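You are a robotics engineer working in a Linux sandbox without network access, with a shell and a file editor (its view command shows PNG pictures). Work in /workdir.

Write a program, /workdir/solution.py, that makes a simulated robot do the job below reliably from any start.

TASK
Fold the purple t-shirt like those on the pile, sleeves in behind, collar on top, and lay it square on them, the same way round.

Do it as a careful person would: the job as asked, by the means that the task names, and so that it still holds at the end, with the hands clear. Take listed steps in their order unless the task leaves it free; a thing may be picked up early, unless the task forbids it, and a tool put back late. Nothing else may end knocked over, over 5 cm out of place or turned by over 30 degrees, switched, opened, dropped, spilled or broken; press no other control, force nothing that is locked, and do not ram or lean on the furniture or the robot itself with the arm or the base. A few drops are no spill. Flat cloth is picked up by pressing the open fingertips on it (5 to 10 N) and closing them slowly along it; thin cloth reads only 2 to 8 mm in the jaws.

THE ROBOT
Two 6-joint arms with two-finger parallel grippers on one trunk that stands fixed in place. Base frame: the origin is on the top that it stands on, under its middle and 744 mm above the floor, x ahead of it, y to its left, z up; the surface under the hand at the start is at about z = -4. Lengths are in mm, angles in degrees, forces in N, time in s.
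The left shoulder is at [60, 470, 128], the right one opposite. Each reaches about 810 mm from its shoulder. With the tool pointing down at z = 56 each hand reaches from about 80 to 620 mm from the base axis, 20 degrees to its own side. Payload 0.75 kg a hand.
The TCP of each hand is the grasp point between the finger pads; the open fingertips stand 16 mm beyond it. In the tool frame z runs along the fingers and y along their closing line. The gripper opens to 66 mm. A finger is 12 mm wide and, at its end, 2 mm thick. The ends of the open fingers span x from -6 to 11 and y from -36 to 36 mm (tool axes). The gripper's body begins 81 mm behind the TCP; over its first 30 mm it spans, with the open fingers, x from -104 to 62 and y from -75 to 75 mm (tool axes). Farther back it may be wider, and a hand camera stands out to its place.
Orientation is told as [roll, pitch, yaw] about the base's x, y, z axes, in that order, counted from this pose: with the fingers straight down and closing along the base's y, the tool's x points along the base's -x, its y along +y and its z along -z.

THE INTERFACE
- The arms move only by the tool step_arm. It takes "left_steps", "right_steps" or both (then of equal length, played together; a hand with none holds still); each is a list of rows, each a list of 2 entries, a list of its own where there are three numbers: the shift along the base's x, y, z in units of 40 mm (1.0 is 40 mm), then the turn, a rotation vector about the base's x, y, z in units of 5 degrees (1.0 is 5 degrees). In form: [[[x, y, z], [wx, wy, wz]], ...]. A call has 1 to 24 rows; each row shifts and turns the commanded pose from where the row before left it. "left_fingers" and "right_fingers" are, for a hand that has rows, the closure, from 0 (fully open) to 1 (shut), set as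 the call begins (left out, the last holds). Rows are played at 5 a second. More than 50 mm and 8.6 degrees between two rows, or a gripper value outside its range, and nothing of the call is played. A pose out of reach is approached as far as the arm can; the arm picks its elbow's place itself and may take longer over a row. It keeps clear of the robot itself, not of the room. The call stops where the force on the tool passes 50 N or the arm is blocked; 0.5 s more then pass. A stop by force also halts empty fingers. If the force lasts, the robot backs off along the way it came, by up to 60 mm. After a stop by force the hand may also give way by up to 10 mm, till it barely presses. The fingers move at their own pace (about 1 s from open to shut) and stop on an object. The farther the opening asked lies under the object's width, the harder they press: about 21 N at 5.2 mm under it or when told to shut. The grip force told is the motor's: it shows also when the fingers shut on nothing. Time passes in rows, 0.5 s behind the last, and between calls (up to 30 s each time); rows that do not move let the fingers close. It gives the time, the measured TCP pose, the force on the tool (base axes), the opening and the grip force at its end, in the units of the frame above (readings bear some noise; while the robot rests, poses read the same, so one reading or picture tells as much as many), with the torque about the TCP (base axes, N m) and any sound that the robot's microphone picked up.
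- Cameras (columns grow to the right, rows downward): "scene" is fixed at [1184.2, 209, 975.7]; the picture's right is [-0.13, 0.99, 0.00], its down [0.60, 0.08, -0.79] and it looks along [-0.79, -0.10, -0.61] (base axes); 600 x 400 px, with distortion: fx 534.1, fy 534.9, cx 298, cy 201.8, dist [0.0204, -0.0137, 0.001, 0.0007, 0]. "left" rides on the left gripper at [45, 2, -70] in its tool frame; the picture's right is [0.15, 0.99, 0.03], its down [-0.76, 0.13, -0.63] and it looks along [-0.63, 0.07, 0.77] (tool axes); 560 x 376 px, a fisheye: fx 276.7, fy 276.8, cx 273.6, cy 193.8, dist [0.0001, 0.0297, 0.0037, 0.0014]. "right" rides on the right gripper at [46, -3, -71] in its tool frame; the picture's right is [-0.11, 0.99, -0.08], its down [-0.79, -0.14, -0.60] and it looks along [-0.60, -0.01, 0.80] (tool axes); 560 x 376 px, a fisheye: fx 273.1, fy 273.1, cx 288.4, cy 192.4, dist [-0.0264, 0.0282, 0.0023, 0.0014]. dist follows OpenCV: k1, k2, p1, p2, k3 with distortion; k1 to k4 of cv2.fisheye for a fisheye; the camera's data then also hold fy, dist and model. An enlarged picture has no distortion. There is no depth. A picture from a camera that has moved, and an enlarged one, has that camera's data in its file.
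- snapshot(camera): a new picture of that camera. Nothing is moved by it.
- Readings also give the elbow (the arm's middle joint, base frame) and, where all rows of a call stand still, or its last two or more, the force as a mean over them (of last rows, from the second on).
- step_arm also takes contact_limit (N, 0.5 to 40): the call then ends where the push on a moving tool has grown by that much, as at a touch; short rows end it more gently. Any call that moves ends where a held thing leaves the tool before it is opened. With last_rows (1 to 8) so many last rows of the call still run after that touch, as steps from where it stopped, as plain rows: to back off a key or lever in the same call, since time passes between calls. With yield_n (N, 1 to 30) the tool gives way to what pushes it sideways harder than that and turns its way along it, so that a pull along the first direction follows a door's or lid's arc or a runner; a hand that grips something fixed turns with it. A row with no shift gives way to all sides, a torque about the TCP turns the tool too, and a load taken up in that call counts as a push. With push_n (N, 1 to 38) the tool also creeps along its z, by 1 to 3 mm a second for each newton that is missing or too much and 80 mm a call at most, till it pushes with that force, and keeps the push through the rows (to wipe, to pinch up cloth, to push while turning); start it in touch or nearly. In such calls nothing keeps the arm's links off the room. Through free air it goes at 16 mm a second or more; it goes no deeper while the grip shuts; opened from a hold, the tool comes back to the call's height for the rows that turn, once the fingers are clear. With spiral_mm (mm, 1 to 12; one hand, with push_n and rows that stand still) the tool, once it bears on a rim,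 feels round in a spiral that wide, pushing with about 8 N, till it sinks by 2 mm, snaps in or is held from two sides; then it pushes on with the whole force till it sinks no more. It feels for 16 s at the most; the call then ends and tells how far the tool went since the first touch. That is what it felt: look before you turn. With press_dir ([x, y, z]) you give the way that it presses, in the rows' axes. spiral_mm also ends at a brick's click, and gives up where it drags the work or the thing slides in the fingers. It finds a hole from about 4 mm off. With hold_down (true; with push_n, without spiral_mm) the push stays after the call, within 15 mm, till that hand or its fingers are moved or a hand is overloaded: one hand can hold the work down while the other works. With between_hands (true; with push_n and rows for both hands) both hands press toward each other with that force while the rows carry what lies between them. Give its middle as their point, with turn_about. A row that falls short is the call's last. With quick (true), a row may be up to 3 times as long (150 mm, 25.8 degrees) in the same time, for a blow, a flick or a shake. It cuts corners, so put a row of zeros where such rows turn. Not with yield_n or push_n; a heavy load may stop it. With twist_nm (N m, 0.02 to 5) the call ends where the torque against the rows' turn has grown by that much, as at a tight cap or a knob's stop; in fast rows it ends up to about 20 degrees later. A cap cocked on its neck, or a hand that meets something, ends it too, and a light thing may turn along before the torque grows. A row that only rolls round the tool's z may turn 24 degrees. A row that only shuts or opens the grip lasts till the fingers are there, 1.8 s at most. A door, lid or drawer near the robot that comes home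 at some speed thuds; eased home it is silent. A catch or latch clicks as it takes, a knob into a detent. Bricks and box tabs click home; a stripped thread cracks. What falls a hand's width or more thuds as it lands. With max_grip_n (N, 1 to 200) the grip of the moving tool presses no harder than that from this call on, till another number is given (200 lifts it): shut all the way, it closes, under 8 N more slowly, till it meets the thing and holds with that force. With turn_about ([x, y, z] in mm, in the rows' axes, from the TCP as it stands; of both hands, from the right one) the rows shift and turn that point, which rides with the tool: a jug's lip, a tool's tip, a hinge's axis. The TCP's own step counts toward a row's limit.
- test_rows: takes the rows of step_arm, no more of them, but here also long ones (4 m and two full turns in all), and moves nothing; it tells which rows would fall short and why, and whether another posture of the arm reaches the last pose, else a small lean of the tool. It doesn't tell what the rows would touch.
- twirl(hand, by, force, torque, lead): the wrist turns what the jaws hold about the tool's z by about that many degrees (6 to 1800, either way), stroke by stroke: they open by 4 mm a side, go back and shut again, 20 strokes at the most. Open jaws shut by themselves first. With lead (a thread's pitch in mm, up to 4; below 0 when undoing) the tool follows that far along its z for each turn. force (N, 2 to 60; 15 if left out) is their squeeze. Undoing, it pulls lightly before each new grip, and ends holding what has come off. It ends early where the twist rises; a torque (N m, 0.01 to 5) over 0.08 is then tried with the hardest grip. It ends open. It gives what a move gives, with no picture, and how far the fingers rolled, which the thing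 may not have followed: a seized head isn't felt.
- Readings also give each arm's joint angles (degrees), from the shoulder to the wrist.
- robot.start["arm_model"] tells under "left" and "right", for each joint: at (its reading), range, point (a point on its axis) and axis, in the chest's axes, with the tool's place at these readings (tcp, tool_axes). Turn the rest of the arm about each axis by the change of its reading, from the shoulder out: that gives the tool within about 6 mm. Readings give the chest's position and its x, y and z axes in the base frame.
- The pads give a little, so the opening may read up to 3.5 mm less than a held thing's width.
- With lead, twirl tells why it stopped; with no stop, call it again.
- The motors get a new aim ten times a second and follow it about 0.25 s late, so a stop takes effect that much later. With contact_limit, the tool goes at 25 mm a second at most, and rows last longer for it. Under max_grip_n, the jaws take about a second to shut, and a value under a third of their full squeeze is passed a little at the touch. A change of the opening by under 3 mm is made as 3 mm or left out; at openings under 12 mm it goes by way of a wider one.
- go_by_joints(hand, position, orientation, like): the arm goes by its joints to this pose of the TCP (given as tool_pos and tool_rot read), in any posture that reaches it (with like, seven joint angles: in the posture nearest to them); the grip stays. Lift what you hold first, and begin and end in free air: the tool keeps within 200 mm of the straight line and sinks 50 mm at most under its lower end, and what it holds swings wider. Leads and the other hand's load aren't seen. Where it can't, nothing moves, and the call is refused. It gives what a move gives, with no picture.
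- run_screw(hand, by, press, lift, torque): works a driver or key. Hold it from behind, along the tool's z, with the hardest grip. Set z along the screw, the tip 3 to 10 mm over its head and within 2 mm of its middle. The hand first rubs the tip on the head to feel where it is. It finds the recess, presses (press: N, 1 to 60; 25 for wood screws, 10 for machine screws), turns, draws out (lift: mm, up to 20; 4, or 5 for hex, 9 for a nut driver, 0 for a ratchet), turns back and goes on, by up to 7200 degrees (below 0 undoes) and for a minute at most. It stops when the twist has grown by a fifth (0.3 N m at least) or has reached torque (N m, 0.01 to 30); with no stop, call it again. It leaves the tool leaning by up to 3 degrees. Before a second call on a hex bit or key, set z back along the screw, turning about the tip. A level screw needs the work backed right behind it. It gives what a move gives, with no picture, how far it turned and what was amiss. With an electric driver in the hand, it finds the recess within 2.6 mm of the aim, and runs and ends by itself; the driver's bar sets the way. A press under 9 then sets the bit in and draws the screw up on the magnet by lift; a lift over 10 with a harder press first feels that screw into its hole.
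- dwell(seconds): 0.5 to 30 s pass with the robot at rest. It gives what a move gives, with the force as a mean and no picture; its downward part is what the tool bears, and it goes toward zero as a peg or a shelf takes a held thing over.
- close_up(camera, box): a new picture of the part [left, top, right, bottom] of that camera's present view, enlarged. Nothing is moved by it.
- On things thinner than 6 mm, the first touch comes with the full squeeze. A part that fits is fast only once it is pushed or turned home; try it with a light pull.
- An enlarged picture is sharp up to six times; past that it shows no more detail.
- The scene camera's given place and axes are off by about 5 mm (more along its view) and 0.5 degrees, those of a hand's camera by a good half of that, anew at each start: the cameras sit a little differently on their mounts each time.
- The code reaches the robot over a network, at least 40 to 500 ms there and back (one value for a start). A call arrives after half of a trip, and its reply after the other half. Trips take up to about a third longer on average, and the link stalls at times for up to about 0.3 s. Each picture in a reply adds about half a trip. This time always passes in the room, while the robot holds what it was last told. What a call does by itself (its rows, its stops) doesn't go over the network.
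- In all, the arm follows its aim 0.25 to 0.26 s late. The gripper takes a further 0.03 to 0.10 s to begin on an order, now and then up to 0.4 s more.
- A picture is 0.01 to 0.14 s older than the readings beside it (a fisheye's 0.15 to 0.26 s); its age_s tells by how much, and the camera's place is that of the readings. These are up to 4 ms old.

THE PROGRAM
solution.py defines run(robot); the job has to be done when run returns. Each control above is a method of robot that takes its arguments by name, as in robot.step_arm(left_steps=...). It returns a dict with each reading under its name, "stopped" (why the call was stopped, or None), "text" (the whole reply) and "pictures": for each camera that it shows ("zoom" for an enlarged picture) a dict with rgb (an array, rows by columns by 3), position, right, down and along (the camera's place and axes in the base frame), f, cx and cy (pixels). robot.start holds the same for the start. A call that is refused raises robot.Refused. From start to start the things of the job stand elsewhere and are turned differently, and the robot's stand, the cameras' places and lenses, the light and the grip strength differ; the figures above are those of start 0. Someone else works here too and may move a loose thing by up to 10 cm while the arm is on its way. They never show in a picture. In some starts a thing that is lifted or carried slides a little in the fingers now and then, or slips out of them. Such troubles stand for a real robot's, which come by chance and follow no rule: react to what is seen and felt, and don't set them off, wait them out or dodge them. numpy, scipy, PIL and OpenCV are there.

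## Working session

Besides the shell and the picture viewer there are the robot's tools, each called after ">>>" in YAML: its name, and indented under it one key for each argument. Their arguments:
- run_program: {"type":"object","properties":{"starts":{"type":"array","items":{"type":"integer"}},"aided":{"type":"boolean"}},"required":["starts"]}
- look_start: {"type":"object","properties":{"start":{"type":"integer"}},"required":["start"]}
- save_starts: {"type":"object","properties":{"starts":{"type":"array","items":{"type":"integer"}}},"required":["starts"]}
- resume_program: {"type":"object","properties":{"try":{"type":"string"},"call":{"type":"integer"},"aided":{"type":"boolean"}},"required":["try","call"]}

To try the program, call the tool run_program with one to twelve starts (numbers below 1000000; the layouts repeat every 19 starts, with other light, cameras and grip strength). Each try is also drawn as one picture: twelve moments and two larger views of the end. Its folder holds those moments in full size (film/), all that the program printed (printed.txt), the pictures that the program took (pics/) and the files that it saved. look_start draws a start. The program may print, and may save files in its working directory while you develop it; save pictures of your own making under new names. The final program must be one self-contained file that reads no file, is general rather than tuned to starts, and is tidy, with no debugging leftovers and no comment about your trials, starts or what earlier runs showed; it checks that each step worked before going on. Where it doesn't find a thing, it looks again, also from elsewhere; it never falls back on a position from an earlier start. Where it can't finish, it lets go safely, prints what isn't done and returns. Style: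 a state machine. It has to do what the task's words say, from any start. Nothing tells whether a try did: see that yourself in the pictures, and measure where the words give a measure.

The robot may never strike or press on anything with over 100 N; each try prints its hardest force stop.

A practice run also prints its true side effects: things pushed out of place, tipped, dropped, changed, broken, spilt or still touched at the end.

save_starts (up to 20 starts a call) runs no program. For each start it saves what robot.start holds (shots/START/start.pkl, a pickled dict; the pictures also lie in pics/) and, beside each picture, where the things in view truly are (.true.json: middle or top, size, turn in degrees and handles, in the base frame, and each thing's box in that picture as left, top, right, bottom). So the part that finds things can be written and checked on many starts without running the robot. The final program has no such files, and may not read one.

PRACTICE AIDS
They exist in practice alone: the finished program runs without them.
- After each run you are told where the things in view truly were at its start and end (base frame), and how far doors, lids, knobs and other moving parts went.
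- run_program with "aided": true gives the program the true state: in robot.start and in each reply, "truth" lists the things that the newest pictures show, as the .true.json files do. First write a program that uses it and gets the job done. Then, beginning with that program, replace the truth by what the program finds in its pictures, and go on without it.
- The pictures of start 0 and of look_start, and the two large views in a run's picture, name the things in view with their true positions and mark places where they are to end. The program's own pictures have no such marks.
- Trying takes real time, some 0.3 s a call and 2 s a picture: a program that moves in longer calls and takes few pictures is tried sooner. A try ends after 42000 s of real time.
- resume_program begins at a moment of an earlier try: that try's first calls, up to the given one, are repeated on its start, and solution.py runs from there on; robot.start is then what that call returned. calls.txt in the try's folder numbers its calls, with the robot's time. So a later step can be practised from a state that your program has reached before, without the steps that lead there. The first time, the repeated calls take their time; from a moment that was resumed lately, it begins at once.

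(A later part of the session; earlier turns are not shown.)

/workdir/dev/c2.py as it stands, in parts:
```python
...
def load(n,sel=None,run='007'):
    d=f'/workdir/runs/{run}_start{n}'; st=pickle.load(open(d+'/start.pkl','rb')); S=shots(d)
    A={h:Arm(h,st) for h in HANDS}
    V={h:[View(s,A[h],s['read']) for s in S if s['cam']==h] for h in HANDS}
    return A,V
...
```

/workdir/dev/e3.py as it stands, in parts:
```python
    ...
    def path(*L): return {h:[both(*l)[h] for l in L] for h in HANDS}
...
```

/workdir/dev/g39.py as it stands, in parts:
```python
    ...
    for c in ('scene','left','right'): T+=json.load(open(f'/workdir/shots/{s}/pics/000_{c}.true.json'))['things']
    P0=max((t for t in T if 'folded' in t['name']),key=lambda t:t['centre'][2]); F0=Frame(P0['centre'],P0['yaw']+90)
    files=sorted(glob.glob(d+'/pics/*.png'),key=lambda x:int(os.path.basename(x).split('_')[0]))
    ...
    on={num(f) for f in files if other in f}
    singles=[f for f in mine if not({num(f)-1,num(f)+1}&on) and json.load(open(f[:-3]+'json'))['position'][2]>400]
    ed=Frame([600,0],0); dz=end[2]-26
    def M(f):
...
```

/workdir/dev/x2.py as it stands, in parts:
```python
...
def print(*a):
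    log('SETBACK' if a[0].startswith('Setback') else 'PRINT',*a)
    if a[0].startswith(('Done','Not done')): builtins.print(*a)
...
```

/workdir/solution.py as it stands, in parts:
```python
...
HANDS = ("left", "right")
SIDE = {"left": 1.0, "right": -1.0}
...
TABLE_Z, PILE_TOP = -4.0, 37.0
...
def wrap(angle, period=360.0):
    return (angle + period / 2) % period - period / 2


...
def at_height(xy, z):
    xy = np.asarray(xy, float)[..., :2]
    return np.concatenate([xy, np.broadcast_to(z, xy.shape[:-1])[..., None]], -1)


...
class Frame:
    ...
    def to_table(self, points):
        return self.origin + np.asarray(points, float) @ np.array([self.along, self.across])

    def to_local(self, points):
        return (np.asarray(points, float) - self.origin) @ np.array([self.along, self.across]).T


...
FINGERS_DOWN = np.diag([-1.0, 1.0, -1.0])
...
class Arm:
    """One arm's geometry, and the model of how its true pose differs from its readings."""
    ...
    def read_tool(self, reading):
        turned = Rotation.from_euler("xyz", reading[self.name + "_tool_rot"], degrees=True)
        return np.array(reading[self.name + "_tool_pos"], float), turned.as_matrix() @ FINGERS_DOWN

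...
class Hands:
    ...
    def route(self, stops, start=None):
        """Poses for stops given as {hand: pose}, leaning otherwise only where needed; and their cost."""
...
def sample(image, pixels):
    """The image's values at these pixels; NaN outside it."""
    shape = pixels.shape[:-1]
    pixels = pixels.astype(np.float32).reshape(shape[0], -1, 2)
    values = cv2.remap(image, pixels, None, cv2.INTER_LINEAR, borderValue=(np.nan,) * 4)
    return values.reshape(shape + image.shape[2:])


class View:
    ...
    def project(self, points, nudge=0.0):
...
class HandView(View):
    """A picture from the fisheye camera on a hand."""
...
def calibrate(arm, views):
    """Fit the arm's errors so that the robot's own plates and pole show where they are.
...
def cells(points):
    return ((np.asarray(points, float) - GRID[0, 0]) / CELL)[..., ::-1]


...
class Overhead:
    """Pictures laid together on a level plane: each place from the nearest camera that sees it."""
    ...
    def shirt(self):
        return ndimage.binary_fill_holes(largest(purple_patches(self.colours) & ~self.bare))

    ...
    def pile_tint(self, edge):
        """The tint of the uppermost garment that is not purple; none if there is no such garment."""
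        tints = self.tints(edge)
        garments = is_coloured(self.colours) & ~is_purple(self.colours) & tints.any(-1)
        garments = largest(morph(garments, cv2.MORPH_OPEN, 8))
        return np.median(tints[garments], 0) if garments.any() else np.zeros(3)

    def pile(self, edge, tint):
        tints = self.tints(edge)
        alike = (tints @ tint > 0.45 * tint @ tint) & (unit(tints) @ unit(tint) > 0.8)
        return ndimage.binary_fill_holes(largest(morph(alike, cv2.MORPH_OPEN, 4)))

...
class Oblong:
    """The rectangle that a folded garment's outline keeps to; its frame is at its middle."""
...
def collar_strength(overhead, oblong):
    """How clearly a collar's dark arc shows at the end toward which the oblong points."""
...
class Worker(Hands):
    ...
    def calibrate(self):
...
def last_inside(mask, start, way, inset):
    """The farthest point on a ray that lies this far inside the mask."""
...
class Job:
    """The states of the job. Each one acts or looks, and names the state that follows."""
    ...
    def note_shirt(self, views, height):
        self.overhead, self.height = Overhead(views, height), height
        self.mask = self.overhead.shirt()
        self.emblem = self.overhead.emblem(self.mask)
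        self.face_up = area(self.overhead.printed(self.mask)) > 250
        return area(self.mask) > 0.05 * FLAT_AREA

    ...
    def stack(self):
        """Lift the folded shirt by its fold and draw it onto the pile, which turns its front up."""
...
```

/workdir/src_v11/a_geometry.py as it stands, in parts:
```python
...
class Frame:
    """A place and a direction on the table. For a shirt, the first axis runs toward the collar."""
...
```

```bash
cd /workdir; python - <<'E'
s=open('dev/g39.py').read()
s=s.replace("""    P0=max((t for t in T if 'folded' in t['name']),key=lambda t:t['centre'][2]);""","""    P0=max((t for t in T if 'folded' in t['name']),key=lambda t:t['centre'][2],default={'centre':end,'yaw':110});""")
s=s.replace("    ed=Frame([600,0],0)","    print('   ',[(os.path.basename(f),json.load(open(f[:-3]+'json'))['position']) for f in singles])\n    ed=Frame([600,0],0)")
open('dev/g39.py','w').write(s)
E
python dev/g39.py; ls runs/039_start513/pics/*.png | xargs -n1 basename | tr '\n' ' '; for s in 8 198 217 236 312 331; do [ -f shots/$s/pics/000_scene.true.json ] && (echo $s; grep -o '"name": "folded[^}]*' shots/$s/pics/000_scene.true.json); done
```

```text
    [('061_left.png', [206.7, 216.2, 597.1]), ('201_left.png', [267.7, 313.8, 469.4]), ('219_left.png', [268.5, 314.4, 468.3])]
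513 L 0 pile moved  0 | edges fold  91 collar -87 right  37 left -39 | size [-2. -4.] turn 4 bulges [2. 4. 7. 7.] neck -9.0 print 3 creases 46 pile seen [ 63. 122.]
    [('253_right.png', [139.9, -238.9, 475.3]), ('273_right.png', [143.6, -236.7, 474.3]), ('672_right.png', [139.0, -243.9, 476.2]), ('692_right.png', [145.7, -236.2, 472.0]), ('870_right.png', [140.9, -241.3, 473.4]), ('888_right.png', [143.3, -241.0, 472.9])]
514 L 1 pile moved  3 | edges fold  16 collar   3 right   1 left   8 | size [9. 5.] turn 6 bulges [6. 7. 6. 3.] neck 9.0 print 2 creases 48 pile seen [219. 181.]
    [('193_left.png', [175.7, 257.9, 467.7]), ('212_left.png', [181.7, 254.2, 466.5])]
515 L 2 pile moved  5 | edges fold  -8 collar   5 right   8 left  -2 | size [-4.  5.] turn 2 bulges [ 2. 11. 11.  2.] neck 3.0 print 10 creases 46 pile seen [216. 178.]
    [('021_left.png', [339.3, 282.3, 580.3]), ('031_left.png', [225.0, 216.3, 585.6]), ('199_left.png', [192.9, 233.8, 469.3]), ('218_left.png', [194.8, 229.1, 468.3])]
517 L 4 pile moved  0 | edges fold   4 collar   7 right  -6 left  13 | size [11.  8.] turn 0 bulges [2. 4. 7. 5.] neck 12.0 print 5 creases 46 pile seen [218. 180.]
    [('246_right.png', [332.9, -266.5, 588.9]), ('298_right.png', [62.6, -202.7, 467.4]), ('319_right.png', [62.5, -198.7, 466.3])]
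518 L 5 pile moved  4 | edges fold  14 collar   0 right  40 left -32 | size [11.  7.] turn 5 bulges [ 3.  6. 10.  2.] neck 0.0 print -12 creases 44 pile seen [222. 125.]
    [('234_right.png', [282.1, -324.9, 469.8]), ('255_right.png', [280.0, -326.9, 471.9]), ('434_right.png', [317.4, -270.9, 602.4]), ('511_right.png', [268.4, -319.4, 472.4]), ('529_right.png', [262.4, -321.6, 472.4]), ('733_right.png', [263.6, -314.9, 475.1]), ('753_right.png', [258.0, -310.7, 476.8])]
519 L 6 pile moved 30 | edges fold  -2 collar   5 right  -2 left  -3 | size [ 2. -6.] turn 2 bulges [4. 3. 9. 6.] neck 3.0 print -8 creases 51 pile seen [212. 175.]
    [('178_right.png', [315.9, -330.3, 472.7]), ('204_right.png', [321.4, -328.9, 470.0]), ('492_right.png', [315.3, -337.9, 468.7]), ('512_right.png', [320.2, -334.6, 467.1])]
520 L 7 pile moved 18 | edges fold  -5 collar   8 right   0 left  11 | size [ 3. 12.] turn -2 bulges [ 5.  4. 11. 14.] neck -15.0 print -11 creases 64 pile seen [215. 177.]
    [('118_left.png', [323.3, 285.5, 594.0]), ('199_left.png', [138.6, 256.0, 474.8]), ('221_left.png', [141.8, 256.1, 476.4])]
521 L 8 pile moved  0 | edges fold   3 collar  -8 right  12 left -14 | size [-5. -5.] turn 2 bulges [1. 3. 8. 3.] neck 6.0 print 8 creases 41 pile seen [215. 175.]
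    [('205_left.png', [325.1, 272.8, 592.5]), ('212_left.png', [173.1, 244.7, 469.8]), ('231_left.png', [172.9, 241.4, 472.2]), ('472_left.png', [171.0, 243.3, 473.8]), ('492_left.png', [173.3, 240.8, 472.1]), ('725_left.png', [174.5, 242.9, 473.2]), ('746_left.png', [173.9, 234.3, 475.5])]
522 L 9 pile moved 14 | edges fold   4 collar   2 right  -9 left  23 | size [11. 11.] turn 6 bulges [ 4. 11.  9.  7.] neck -18.0 print -0 creases 55 pile seen [218. 177.]
    [('063_left.png', [224.3, 210.2, 597.6]), ('415_left.png', [128.1, 237.0, 476.9]), ('432_left.png', [128.4, 232.6, 476.3])]
525 L12 pile moved  4 | edges fold   1 collar   4 right  10 left  -9 | size [ 2. -2.] turn -3 bulges [2. 4. 7. 2.] neck 3.0 print 4 creases 37 pile seen [216. 176.]
    [('202_left.png', [289.6, 308.9, 474.2]), ('222_left.png', [294.2, 306.2, 472.1])]
527 L14 pile moved  0 | edges fold   0 collar   0 right   6 left -10 | size [-1. -4.] turn 0 bulges [3. 5. 6. 4.] neck 3.0 print 7 creases 43 pile seen [217. 180.]
    [('091_left.png', [332.4, 281.0, 592.8]), ('119_left.png', [330.9, 281.0, 594.6]), ('196_left.png', [212.4, 238.4, 470.1]), ('215_left.png', [213.6, 238.2, 468.1])]
531 L18 pile moved  0 | edges fold  -1 collar   5 right  -3 left  -3 | size [ 0. -9.] turn 4 bulges [3. 3. 8. 4.] neck -3.0 print -1 creases 40 pile seen [217. 180.]
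000_left.png 000_right.png 000_scene.png 002_left.png 003_right.png 005_left.png 006_right.png 008_left.png 009_right.png 012_left.png 013_right.png 015_left.png 016_right.png 018_left.png 019_right.png 021_left.png 022_right.png 025_left.png 026_right.png 028_left.png 029_right.png 031_left.png 032_right.png 036_left.png 037_right.png 058_left.png 059_right.png 061_left.png 063_right.png 067_left.png 068_right.png 089_left.png 090_right.png 092_left.png 093_right.png 097_left.png 098_right.png 118_left.png 119_right.png 121_left.png 122_right.png 126_left.png 127_right.png 145_left.png 146_right.png 149_left.png 150_right.png 153_left.png 154_right.png 167_left.png 168_right.png 170_left.png 171_right.png 172_scene.png 175_left.png 176_right.png 188_scene.png 195_left.png 196_right.png 198_left.png 199_right.png 201_left.png 204_left.png 205_right.png 219_left.png 8
```

```bash
cd /workdir; sed -i "s/and json.load(open(f\[:-3\]+'json'))\['position'\]\[2\]>400\]/and 400<json.load(open(f[:-3]+'json'))['position'][2]<520]/; /print('   ',/d" dev/g39.py; python dev/g39.py
```

```text
513 L 0 pile moved  0 | edges fold   2 collar   1 right  -3 left   1 | size [-2. -4.] turn 4 bulges [2. 4. 7. 7.] neck -9.0 print 3 creases 46 pile seen [213. 177.]
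514 L 1 pile moved  3 | edges fold  16 collar   3 right   1 left   8 | size [9. 5.] turn 6 bulges [6. 7. 6. 3.] neck 9.0 print 2 creases 48 pile seen [219. 181.]
515 L 2 pile moved  5 | edges fold  -8 collar   5 right   8 left  -2 | size [-4.  5.] turn 2 bulges [ 2. 11. 11.  2.] neck 3.0 print 10 creases 46 pile seen [216. 178.]
517 L 4 pile moved  0 | edges fold  -1 collar  12 right   0 left   8 | size [11.  8.] turn 0 bulges [2. 4. 7. 5.] neck 12.0 print 5 creases 46 pile seen [219. 182.]
518 L 5 pile moved  4 | edges fold   4 collar   9 right  -5 left  13 | size [11.  7.] turn 5 bulges [ 3.  6. 10.  2.] neck 0.0 print -12 creases 44 pile seen [219. 181.]
519 L 6 pile moved 30 | edges fold  -2 collar   5 right  -2 left  -3 | size [ 2. -6.] turn 2 bulges [4. 3. 9. 6.] neck 3.0 print -8 creases 51 pile seen [212. 175.]
520 L 7 pile moved 18 | edges fold  -5 collar   8 right   0 left  11 | size [ 3. 12.] turn -2 bulges [ 5.  4. 11. 14.] neck -15.0 print -11 creases 64 pile seen [215. 177.]
521 L 8 pile moved  0 | edges fold  -2 collar  -3 right   6 left  -8 | size [-5. -5.] turn 2 bulges [1. 3. 8. 3.] neck 6.0 print 8 creases 41 pile seen [213. 175.]
522 L 9 pile moved 14 | edges fold   0 collar   6 right  -6 left  20 | size [11. 11.] turn 6 bulges [ 4. 11.  9.  7.] neck -18.0 print -0 creases 55 pile seen [219. 179.]
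525 L12 pile moved  4 | edges fold  -5 collar  11 right  10 left  -9 | size [ 2. -2.] turn -3 bulges [2. 4. 7. 2.] neck 3.0 print 4 creases 37 pile seen [216. 178.]
527 L14 pile moved  0 | edges fold   0 collar   0 right   6 left -10 | size [-1. -4.] turn 0 bulges [3. 5. 6. 4.] neck 3.0 print 7 creases 43 pile seen [217. 180.]
531 L18 pile moved  0 | edges fold  -3 collar   7 right  -7 left   0 | size [ 0. -9.] turn 4 bulges [3. 3. 8. 4.] neck -3.0 print -1 creases 40 pile seen [218. 179.]
```

View /workdir/m.png

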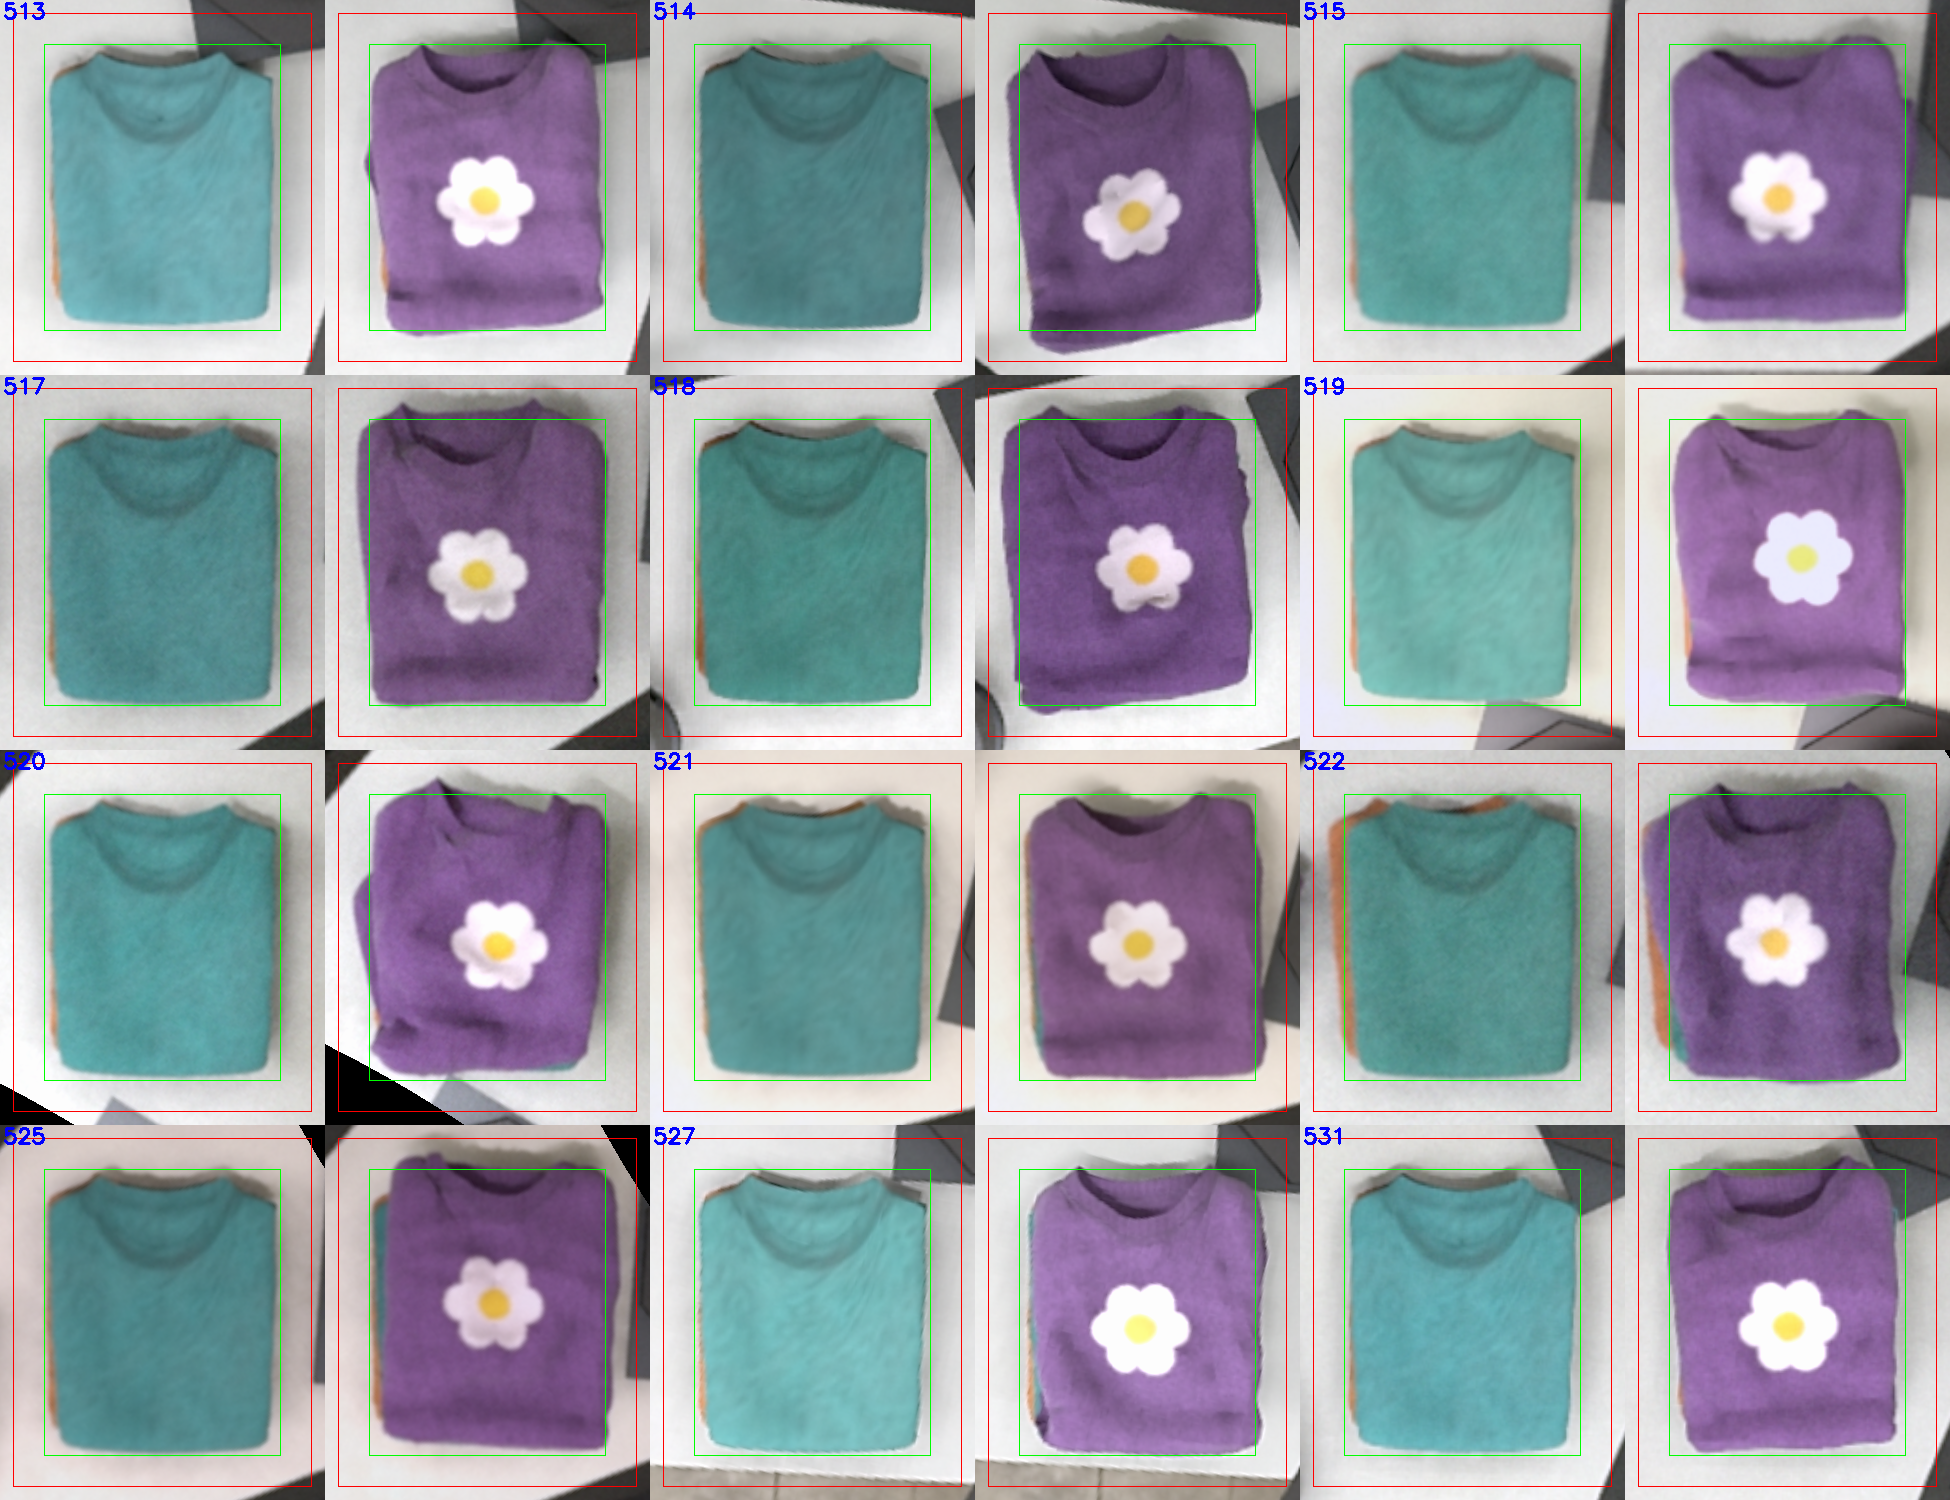

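```bash
cd /workdir; cat > dev/clean.py <<'E'
"""views of a run without debug files"""
import sys,glob,json,pickle,os
sys.path.insert(0,'/workdir')
from solution import *
num=lambda f:int(os.path.basename(f).split('_')[0])
cam=lambda f:os.path.basename(f).split('_')[1][:-4]
meta=lambda f:json.load(open(f[:-3]+'json'))
class Try:
    def __init__(s,run,start):
        s.d=f'/workdir/runs/{run}_start{start}'; s.st=st=pickle.load(open(f'/workdir/shots/{start}/start.pkl','rb'))
        s.files=sorted(glob.glob(s.d+'/pics/*.png'),key=num); s.A={}; s.mount={}
        for h in HANDS:
            A=s.A[h]=Arm(h,st); tcp,ax=A.read_tool(st); p=st['pictures'][h]
            C=np.array([p[k] for k in('right','down','along')],float).T; s.mount[h]=ax.T@C,ax.T@(np.array(p['position'])-tcp)
            calibrate(A,[s.V(f) for f in [f for f in s.files if cam(f)==h and num(f)][:6]])
        s.hand=[f for f in s.files if cam(f)!='scene' and num(f)][12:]
        s.tops=[f for f in s.hand if 420<meta(f)['position'][2]<520]
        s.high=[f for f in s.hand if meta(f)['position'][2]>540]
        s.surveys=[s.high[i:i+4] for i in range(0,len(s.high),4)]
    def V(s,f):
        h=cam(f); Rm,tm=s.mount[h]; p=meta(f); p['rgb']=cv2.imread(f)[...,::-1].copy()
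        C=np.array([p[k] for k in('right','down','along')],float).T; a=C@Rm.T
        return HandView(p,s.A[h],{h+'_tool_pos':np.array(p['position'])-a@tm,h+'_tool_rot':Rotation.from_matrix(a@FINGERS_DOWN).as_euler('xyz',degrees=True)})
def show(c): return (np.nan_to_num(c)[...,::-1].clip(0,1.1)**.7*235).clip(0,255).astype(np.uint8).copy()
def patch(v,fr,z,a=150,b=130,k=1.):
    g=np.stack(np.meshgrid(np.arange(a,-a,-k),np.arange(b,-b,-k),indexing='ij'),-1)
    return show(sample(v.picture['rgb'].astype(np.float32)/v.white,v.project(at_height(fr.to_table(g),z))))
def opatch(O,fr,a,b,k=1.):
    g=np.stack(np.meshgrid(np.arange(a,-a,-k),np.arange(b,-b,-k),indexing='ij'),-1)
    return show(sample(O.colours,cells(fr.to_table(g))))
def grid(ims,n):
    ims=ims+[ims[0]*0]*(-len(ims)%n); cv2.imwrite('/workdir/m.png',np.vstack([np.hstack(ims[i:i+n]) for i in range(0,len(ims),n)]))
E
cat > dev/h39.py <<'E'
"""h39.py RUN starts: first fold, strip, packet and stack of every attempt"""
from clean import *
ims=[]
for s in sys.argv[2:]:
    T=Try(sys.argv[1],s); ed=Frame([600,0],0)
    for i in range(0,len(T.tops)-1,2):
        O=Overhead([T.V(T.tops[i])],PILE_TOP-7); m=O.pile(ed,O.pile_tint(ed)); P=Oblong(m); P=max(P,Oblong(m,P.frame.angle+180),key=lambda o:collar_strength(O,o))
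        S=[x for x in T.surveys if num(x[0])<num(T.tops[i])][-3:]; row=[]; toward=-90*np.sign(P.frame.origin[1])
        for x,z,(a,b,k) in zip(S,(0,4,10),((240,200,1.6),(240,128,1.6),(150,130,1))):
            O=Overhead([T.V(f) for f in x][::-1],z); K=Oblong(O.shirt(),toward); row.append(opatch(O,K.frame,a,b,k))
        row.append(patch(T.V(T.tops[i+1]),P.frame,PILE_TOP+13)); im=np.hstack(row); cv2.putText(im,f'{s}.{i//2}',(3,18),0,.6,(255,0,0),2); ims.append(im)
grid(ims,2)
E
cd dev; python h39.py 039 514 519 520 522 527
```

```text
(no output)
```

View /workdir/m.png

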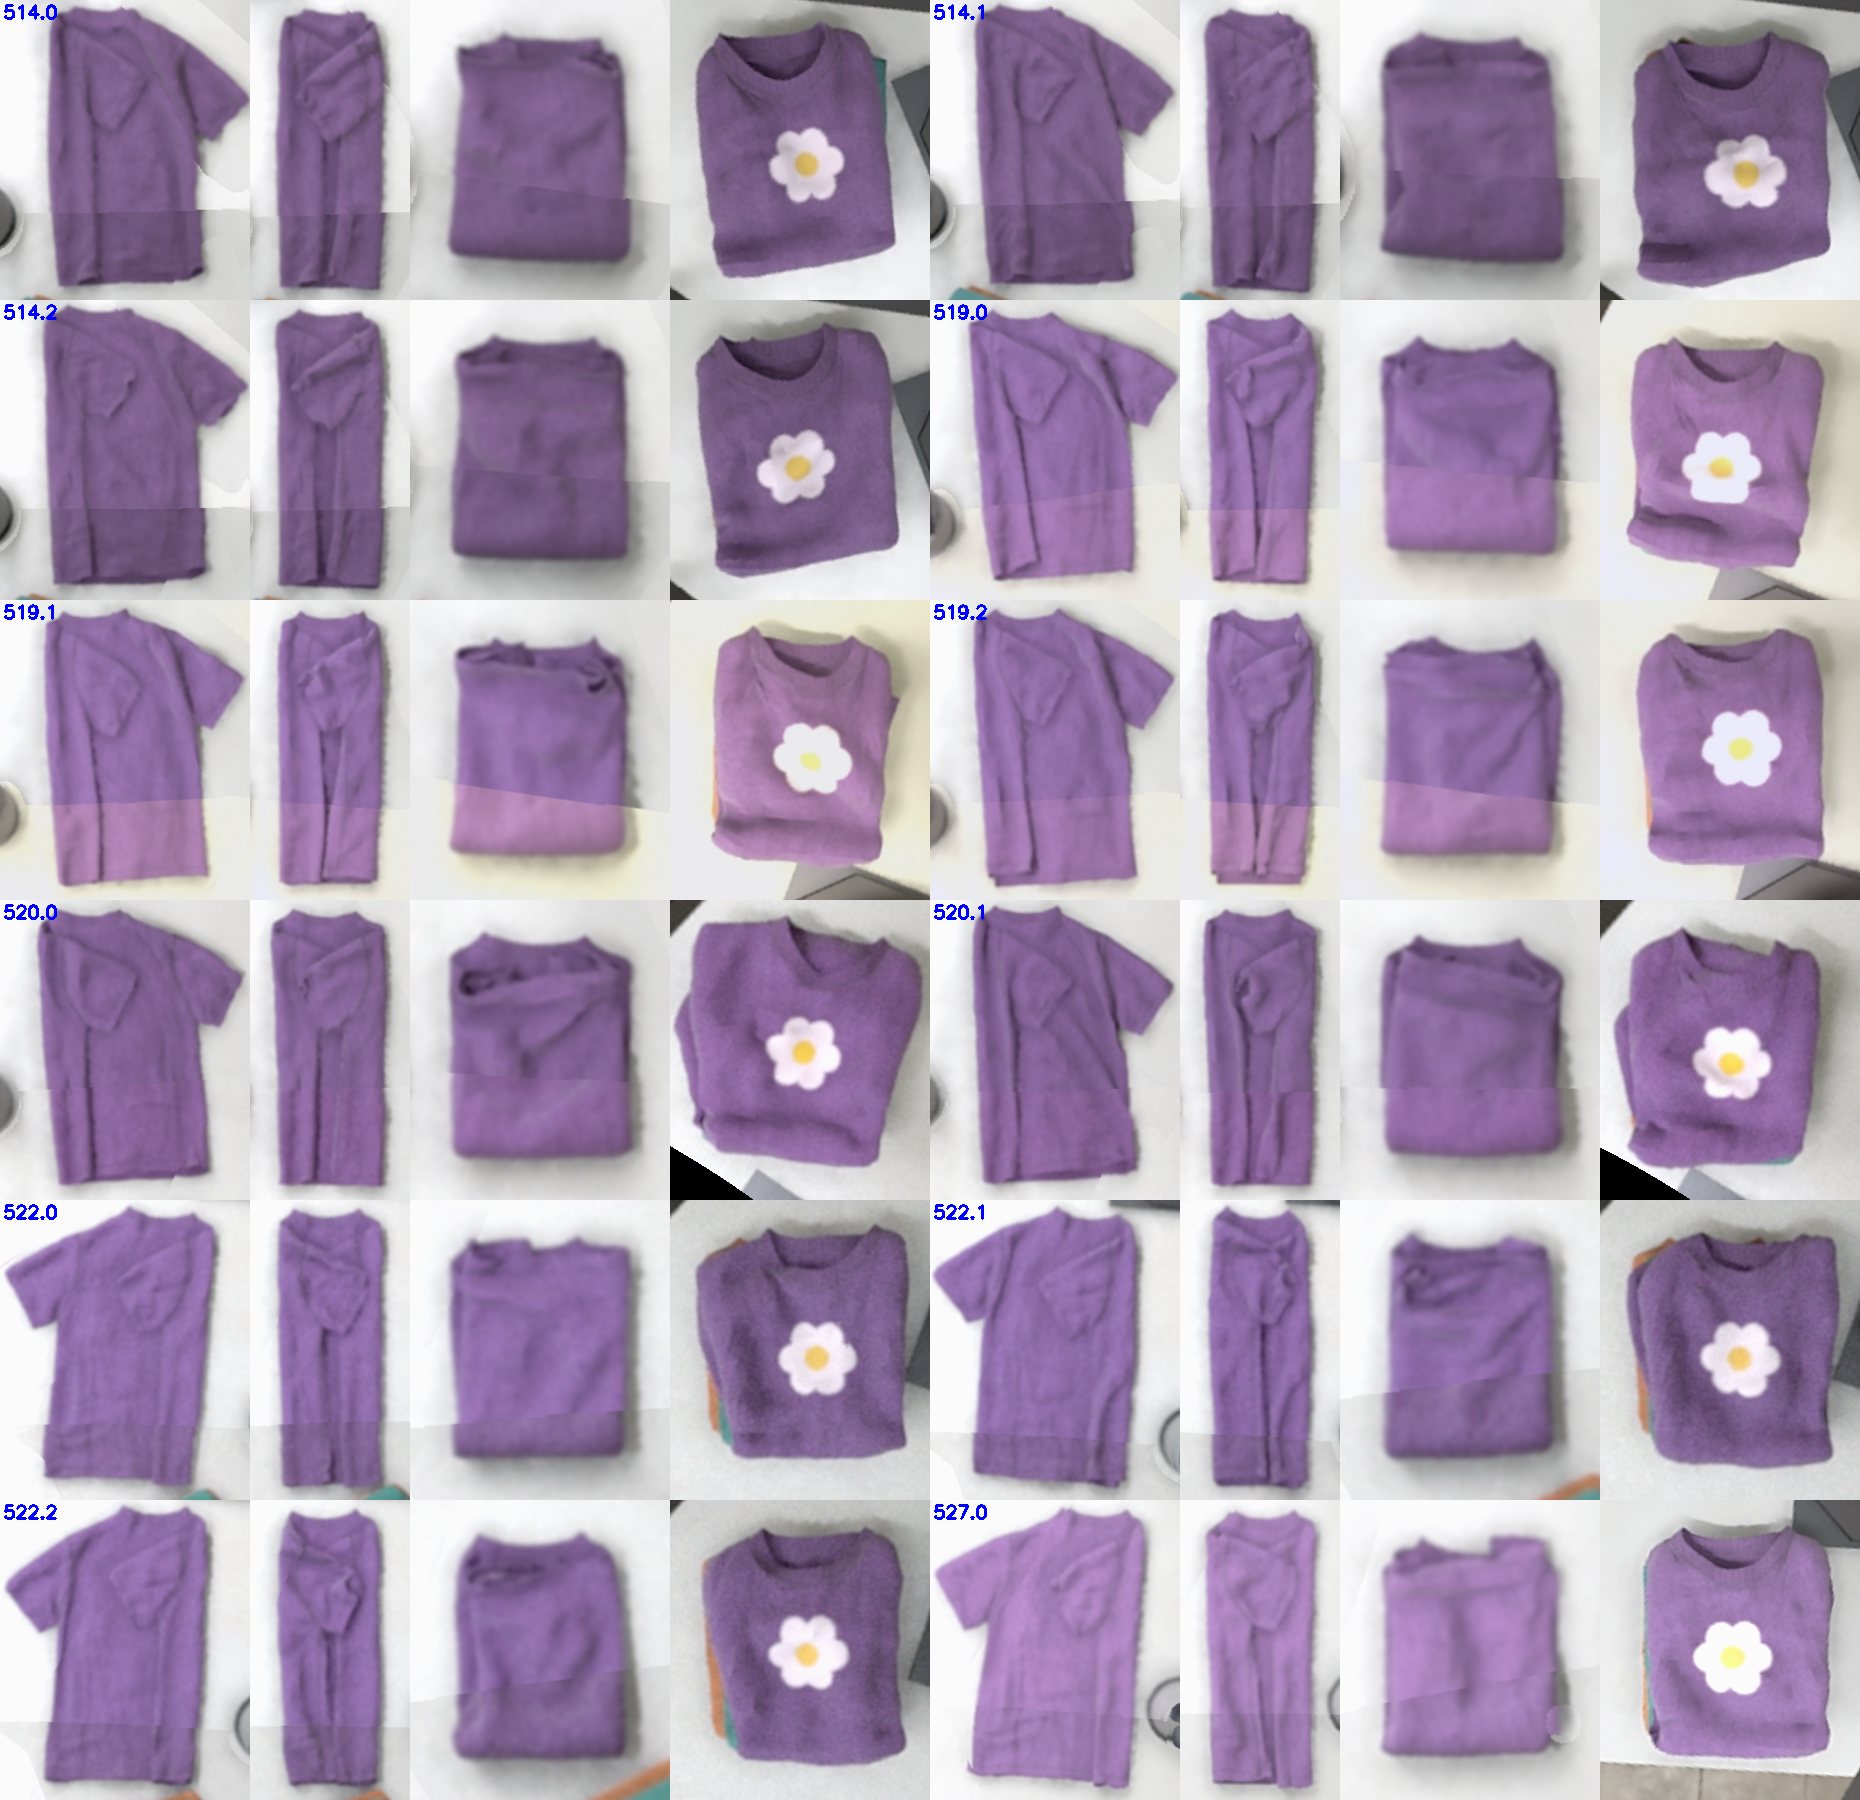

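```bash
cd /workdir; cat > dev/p39.py <<'E'
"""p39.py RUN starts: replan the first stacking and print the landing"""
from clean import *
import solution
class Stop(Exception): pass
class R: Refused=Stop
for s in sys.argv[2:]:
    T=Try(sys.argv[1],s); ed=Frame([600,0],0); r=R(); r.start=T.st; J=Job(r); H=J.hands; H.arms=T.A
    O=Overhead([T.V(T.tops[0])],PILE_TOP-7); J.tint=O.pile_tint(ed); J.edge=ed; m=O.pile(ed,J.tint); P=Oblong(m); P=max(P,Oblong(m,P.frame.angle+180),key=lambda o:collar_strength(O,o))
    J.pile=H.pile=P; J.size=P.size; J.hem_hand='left' if P.frame.origin[1]>0 else 'right'
    x=[x for x in T.surveys if num(x[0])<num(T.tops[0])][-1]; J.note_shirt([T.V(f) for f in x][::-1],10); J.packet=Oblong(J.mask,90*SIDE[J.hem_hand])
    H.view_over=lambda *a:T.V(T.tops[0]); route=[]
    def pinch(poses,**k):
        for h in poses: H.arms[h].pose=poses[h]
        route.append(poses); return poses
    J.pinch=pinch; H.move=lambda r,**k:route.extend(r); H.check_hold=H.let_go=lambda *a:0
    J.stack(); F=P.frame
    O=Overhead([T.V(T.tops[1])],PILE_TOP+13); m=O.shirt(); K=Oblong(m,F.angle)
    ends=[F.to_local(last_inside(m,F.to_table([0,y]),-F.along,0))[0] for y in (55,-55)]
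    mids=[np.mean([F.to_local(last_inside(m,F.to_table([a,0]),w*F.across,0))[1] for w in (1,-1)]) for a in (-75,70)]
    print(s,'L',int(s)%19,'pile',F.origin.round(),'dir %.0f'%wrap(F.angle),'packet',J.packet.size.round(),'fold edge left/right',np.round(ends),'middle at fold/collar',np.round(mids))
    order=HANDS if F.along[0]>0 else HANDS[::-1]; G=Frame(J.packet.frame.origin,J.packet.frame.angle+180)
    for p,f in [(route[0],G)]+[(p,F) for p in route[-int(os.environ.get('N',5)):]]:
        print('     ',' | '.join('%5s at %4d %4d z %3d lean %3d %3d'%(h,*f.to_local(p[h][:2]),p[h][2],*f.to_local(f.origin+p[h][4:])) for h in order))
E
cd dev; python p39.py 039 513 514 515 517 518 519 520 521 522 525 527 531
```

```text
513 L 0 pile [273. 316.] dir 172 packet [208. 172.] fold edge left/right [-112. -103.] middle at fold/collar [-4.  4.]
      right at  -83  -68 z  -4 lean   6  20 |  left at  -83   65 z  -4 lean   6   0
      right at  112   69 z 227 lean  -8 -63 |  left at  112  -69 z 227 lean   0  14
      right at   41   69 z 173 lean  -7 -55 |  left at   41  -69 z 173 lean  15  14
      right at  -18   69 z 117 lean  -7 -55 |  left at  -18  -69 z 117 lean  29  14
      right at  -60   69 z  81 lean  -7 -55 |  left at  -60  -69 z  81 lean  34  15
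      right at  -79   69 z  62 lean  -7 -55 |  left at  -79  -69 z  62 lean  34  15
514 L 1 pile [ 135. -241.] dir -23 packet [215. 166.] fold edge left/right [-126. -107.] middle at fold/collar [-4. 14.]
       left at  -86  -69 z  -4 lean   6   0 | right at  -86   68 z  -4 lean   6 -19
       left at  116   70 z 235 lean  34 -44 | right at  116  -70 z 235 lean   0  15
       left at   42   70 z 179 lean  26 -30 | right at   42  -70 z 179 lean  15  15
       left at  -19   70 z 121 lean  25 -19 | right at  -19  -70 z 121 lean  30  14
       left at  -64   70 z  81 lean  17 -26 | right at  -64  -70 z  81 lean  34  14
       left at  -83   70 z  62 lean   9 -22 | right at  -83  -70 z  62 lean  34  14
515 L 2 pile [175. 259.] dir -173 packet [207. 171.] fold edge left/right [-105. -104.] middle at fold/collar [-4. -2.]
      right at  -83  -68 z  -4 lean   5  12 |  left at  -83   65 z  -4 lean   6 -16
      right at  112   68 z 226 lean   7 -39 |  left at  112  -68 z 226 lean  18  14
      right at   41   69 z 173 lean   7 -39 |  left at   41  -68 z 173 lean  15  15
      right at  -18   68 z 117 lean   7 -39 |  left at  -18  -68 z 117 lean  29  14
      right at  -60   68 z  81 lean   7 -39 |  left at  -60  -69 z  81 lean  34  14
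      right at  -79   68 z  62 lean   6 -47 |  left at  -79  -69 z  62 lean  34  14
517 L 4 pile [189. 223.] dir -174 packet [209. 169.] fold edge left/right [-108. -106.] middle at fold/collar [2. 5.]
      right at  -85  -65 z  -4 lean   6  16 |  left at  -85   64 z  -4 lean   5 -12
      right at  113   67 z 228 lean   2 -31 |  left at  113  -67 z 228 lean  18  15
      right at   41   67 z 174 lean   2 -31 |  left at   41  -67 z 174 lean  15  15
      right at  -18   67 z 118 lean   2 -31 |  left at  -18  -67 z 118 lean  30  15
      right at  -61   67 z  81 lean   2 -31 |  left at  -61  -67 z  81 lean  35  14
      right at  -80   67 z  62 lean   2 -31 |  left at  -80  -67 z  62 lean  35  14
518 L 5 pile [  66. -209.] dir -24 packet [210. 168.] fold edge left/right [-110.  -97.] middle at fold/collar [1. 7.]
       left at  -85  -65 z  -4 lean   5  11 | right at  -85   65 z  -4 lean   5 -16
       left at  113   67 z 229 lean  19 -44 | right at  113  -67 z 229 lean   0  14
       left at   41   67 z 175 lean  17 -26 | right at   41  -67 z 175 lean  15  15
       left at  -18   67 z 118 lean   9 -22 | right at  -18  -67 z 118 lean  30  14
       left at  -61   67 z  81 lean  -8 -22 | right at  -61  -67 z  81 lean  34  14
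       left at  -80   67 z  62 lean -16 -17 | right at  -80  -67 z  62 lean  34  14
519 L 6 pile [ 278. -327.] dir 22 packet [201. 171.] fold edge left/right [-109. -116.] middle at fold/collar [14.  2.]
       left at  -82  -64 z  -4 lean   5  -8 | right at  -82   65 z  -4 lean   6 -24
       left at  109   67 z 221 lean -27 -68 | right at  109  -67 z 221 lean   0  14
       left at   40   67 z 169 lean -23 -59 | right at   40  -67 z 169 lean  15  14
       left at  -16   67 z 115 lean -23 -59 | right at  -16  -67 z 115 lean  30  15
       left at  -57   67 z  81 lean -23 -59 | right at  -57  -67 z  81 lean  25  19
       left at  -76   67 z  62 lean -23 -59 | right at  -76  -67 z  62 lean  16  17
520 L 7 pile [ 309. -328.] dir 34 packet [212. 177.] fold edge left/right [-102. -117.] middle at fold/collar [10. -6.]
       left at  -89  -70 z  -4 lean  -2  24 | right at  -89   69 z  -4 lean   6 -19
       left at  115   71 z 232 lean -20 -60 | right at  115  -71 z 232 lean   0  14
       left at   42   71 z 177 lean -20 -60 | right at   42  -71 z 177 lean  14  15
       left at  -19   71 z 119 lean -20 -60 | right at  -19  -71 z 119 lean  29  15
       left at  -63   71 z  81 lean  -4 -73 | right at  -63  -71 z  81 lean  29  15
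       left at  -82   71 z  62 lean -41 -61 | right at  -82  -71 z  62 lean  31   3
521 L 8 pile [137. 248.] dir -166 packet [200. 168.] fold edge left/right [-105. -105.] middle at fold/collar [-13.  -5.]
      right at  -82  -65 z  -4 lean   6  11 |  left at  -82   65 z  -4 lean   5 -19
      right at  109   67 z 220 lean   2 -39 |  left at  109  -67 z 220 lean  33  34
      right at   40   67 z 168 lean   2 -39 |  left at   40  -67 z 168 lean  15  14
      right at  -16   67 z 114 lean   2 -39 |  left at  -16  -67 z 114 lean  30  14
      right at  -57   67 z  81 lean   2 -39 |  left at  -57  -67 z  81 lean  35  14
      right at  -76   67 z  62 lean   2 -39 |  left at  -76  -67 z  62 lean  35  14
522 L 9 pile [172. 242.] dir -160 packet [211. 173.] fold edge left/right [-107. -107.] middle at fold/collar [-17.  -2.]
      right at  -87  -66 z  -4 lean   5  24 |  left at  -87   66 z  -4 lean   6   0
      right at  114   68 z 230 lean  -5 -31 |  left at  114  -68 z 230 lean  36  31
      right at   41   68 z 176 lean  -5 -31 |  left at   41  -68 z 176 lean  14  14
      right at  -18   68 z 119 lean  -1 -39 |  left at  -18  -68 z 119 lean  30  14
      right at  -62   68 z  81 lean  -3 -47 |  left at  -62  -68 z  81 lean  35  14
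      right at  -81   68 z  62 lean  -3 -47 |  left at  -81  -68 z  62 lean  35  14
525 L 12 pile [122. 232.] dir -175 packet [211. 169.] fold edge left/right [ -99. -106.] middle at fold/collar [ -8. -15.]
      right at  -85  -67 z  -4 lean   6  16 |  left at  -85   66 z  -4 lean   6  -8
      right at  114   69 z 231 lean  20 -34 |  left at  114  -69 z 231 lean  34  20
      right at   42   69 z 176 lean  20 -34 |  left at   42  -69 z 176 lean  15  15
      right at  -18   69 z 119 lean  20 -34 |  left at  -18  -69 z 119 lean  30  15
      right at  -62   69 z  81 lean  20 -34 |  left at  -62  -69 z  81 lean  34  14
      right at  -81   69 z  62 lean  20 -34 |  left at  -81  -69 z  62 lean  34  14
527 L 14 pile [292. 303.] dir -176 packet [207. 169.] fold edge left/right [-105. -107.] middle at fold/collar [-10.  -8.]
      right at  -84  -66 z  -4 lean   5  20 |  left at  -84   66 z  -4 lean   5  -4
      right at  112   68 z 226 lean -18 -52 |  left at  112  -68 z 226 lean   0  14
      right at   41   68 z 173 lean -18 -52 |  left at   41  -68 z 173 lean  14  15
      right at  -17   68 z 117 lean -18 -52 |  left at  -17  -67 z 117 lean  29  15
      right at  -60   68 z  81 lean -21 -60 |  left at  -60  -68 z  81 lean  34  14
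      right at  -79   68 z  62 lean -21 -60 |  left at  -79  -67 z  62 lean  34  14
531 L 18 pile [206. 235.] dir 155 packet [210. 165.] fold edge left/right [-105.  -98.] middle at fold/collar [0. 4.]
      right at  -88  -67 z  -4 lean   6  15 |  left at  -88   64 z  -4 lean   5 -12
      right at  114   67 z 230 lean  30 -36 |  left at  114  -67 z 230 lean   0  14
      right at   41   67 z 175 lean  27 -29 |  left at   41  -67 z 175 lean  14  14
      right at  -18   67 z 118 lean  27 -29 |  left at  -18  -67 z 118 lean  29  14
      right at  -62   67 z  81 lean  34 -19 |  left at  -62  -67 z  81 lean  35  14
      right at  -81   67 z  62 lean  34 -14 |  left at  -81  -67 z  62 lean  35  14
```

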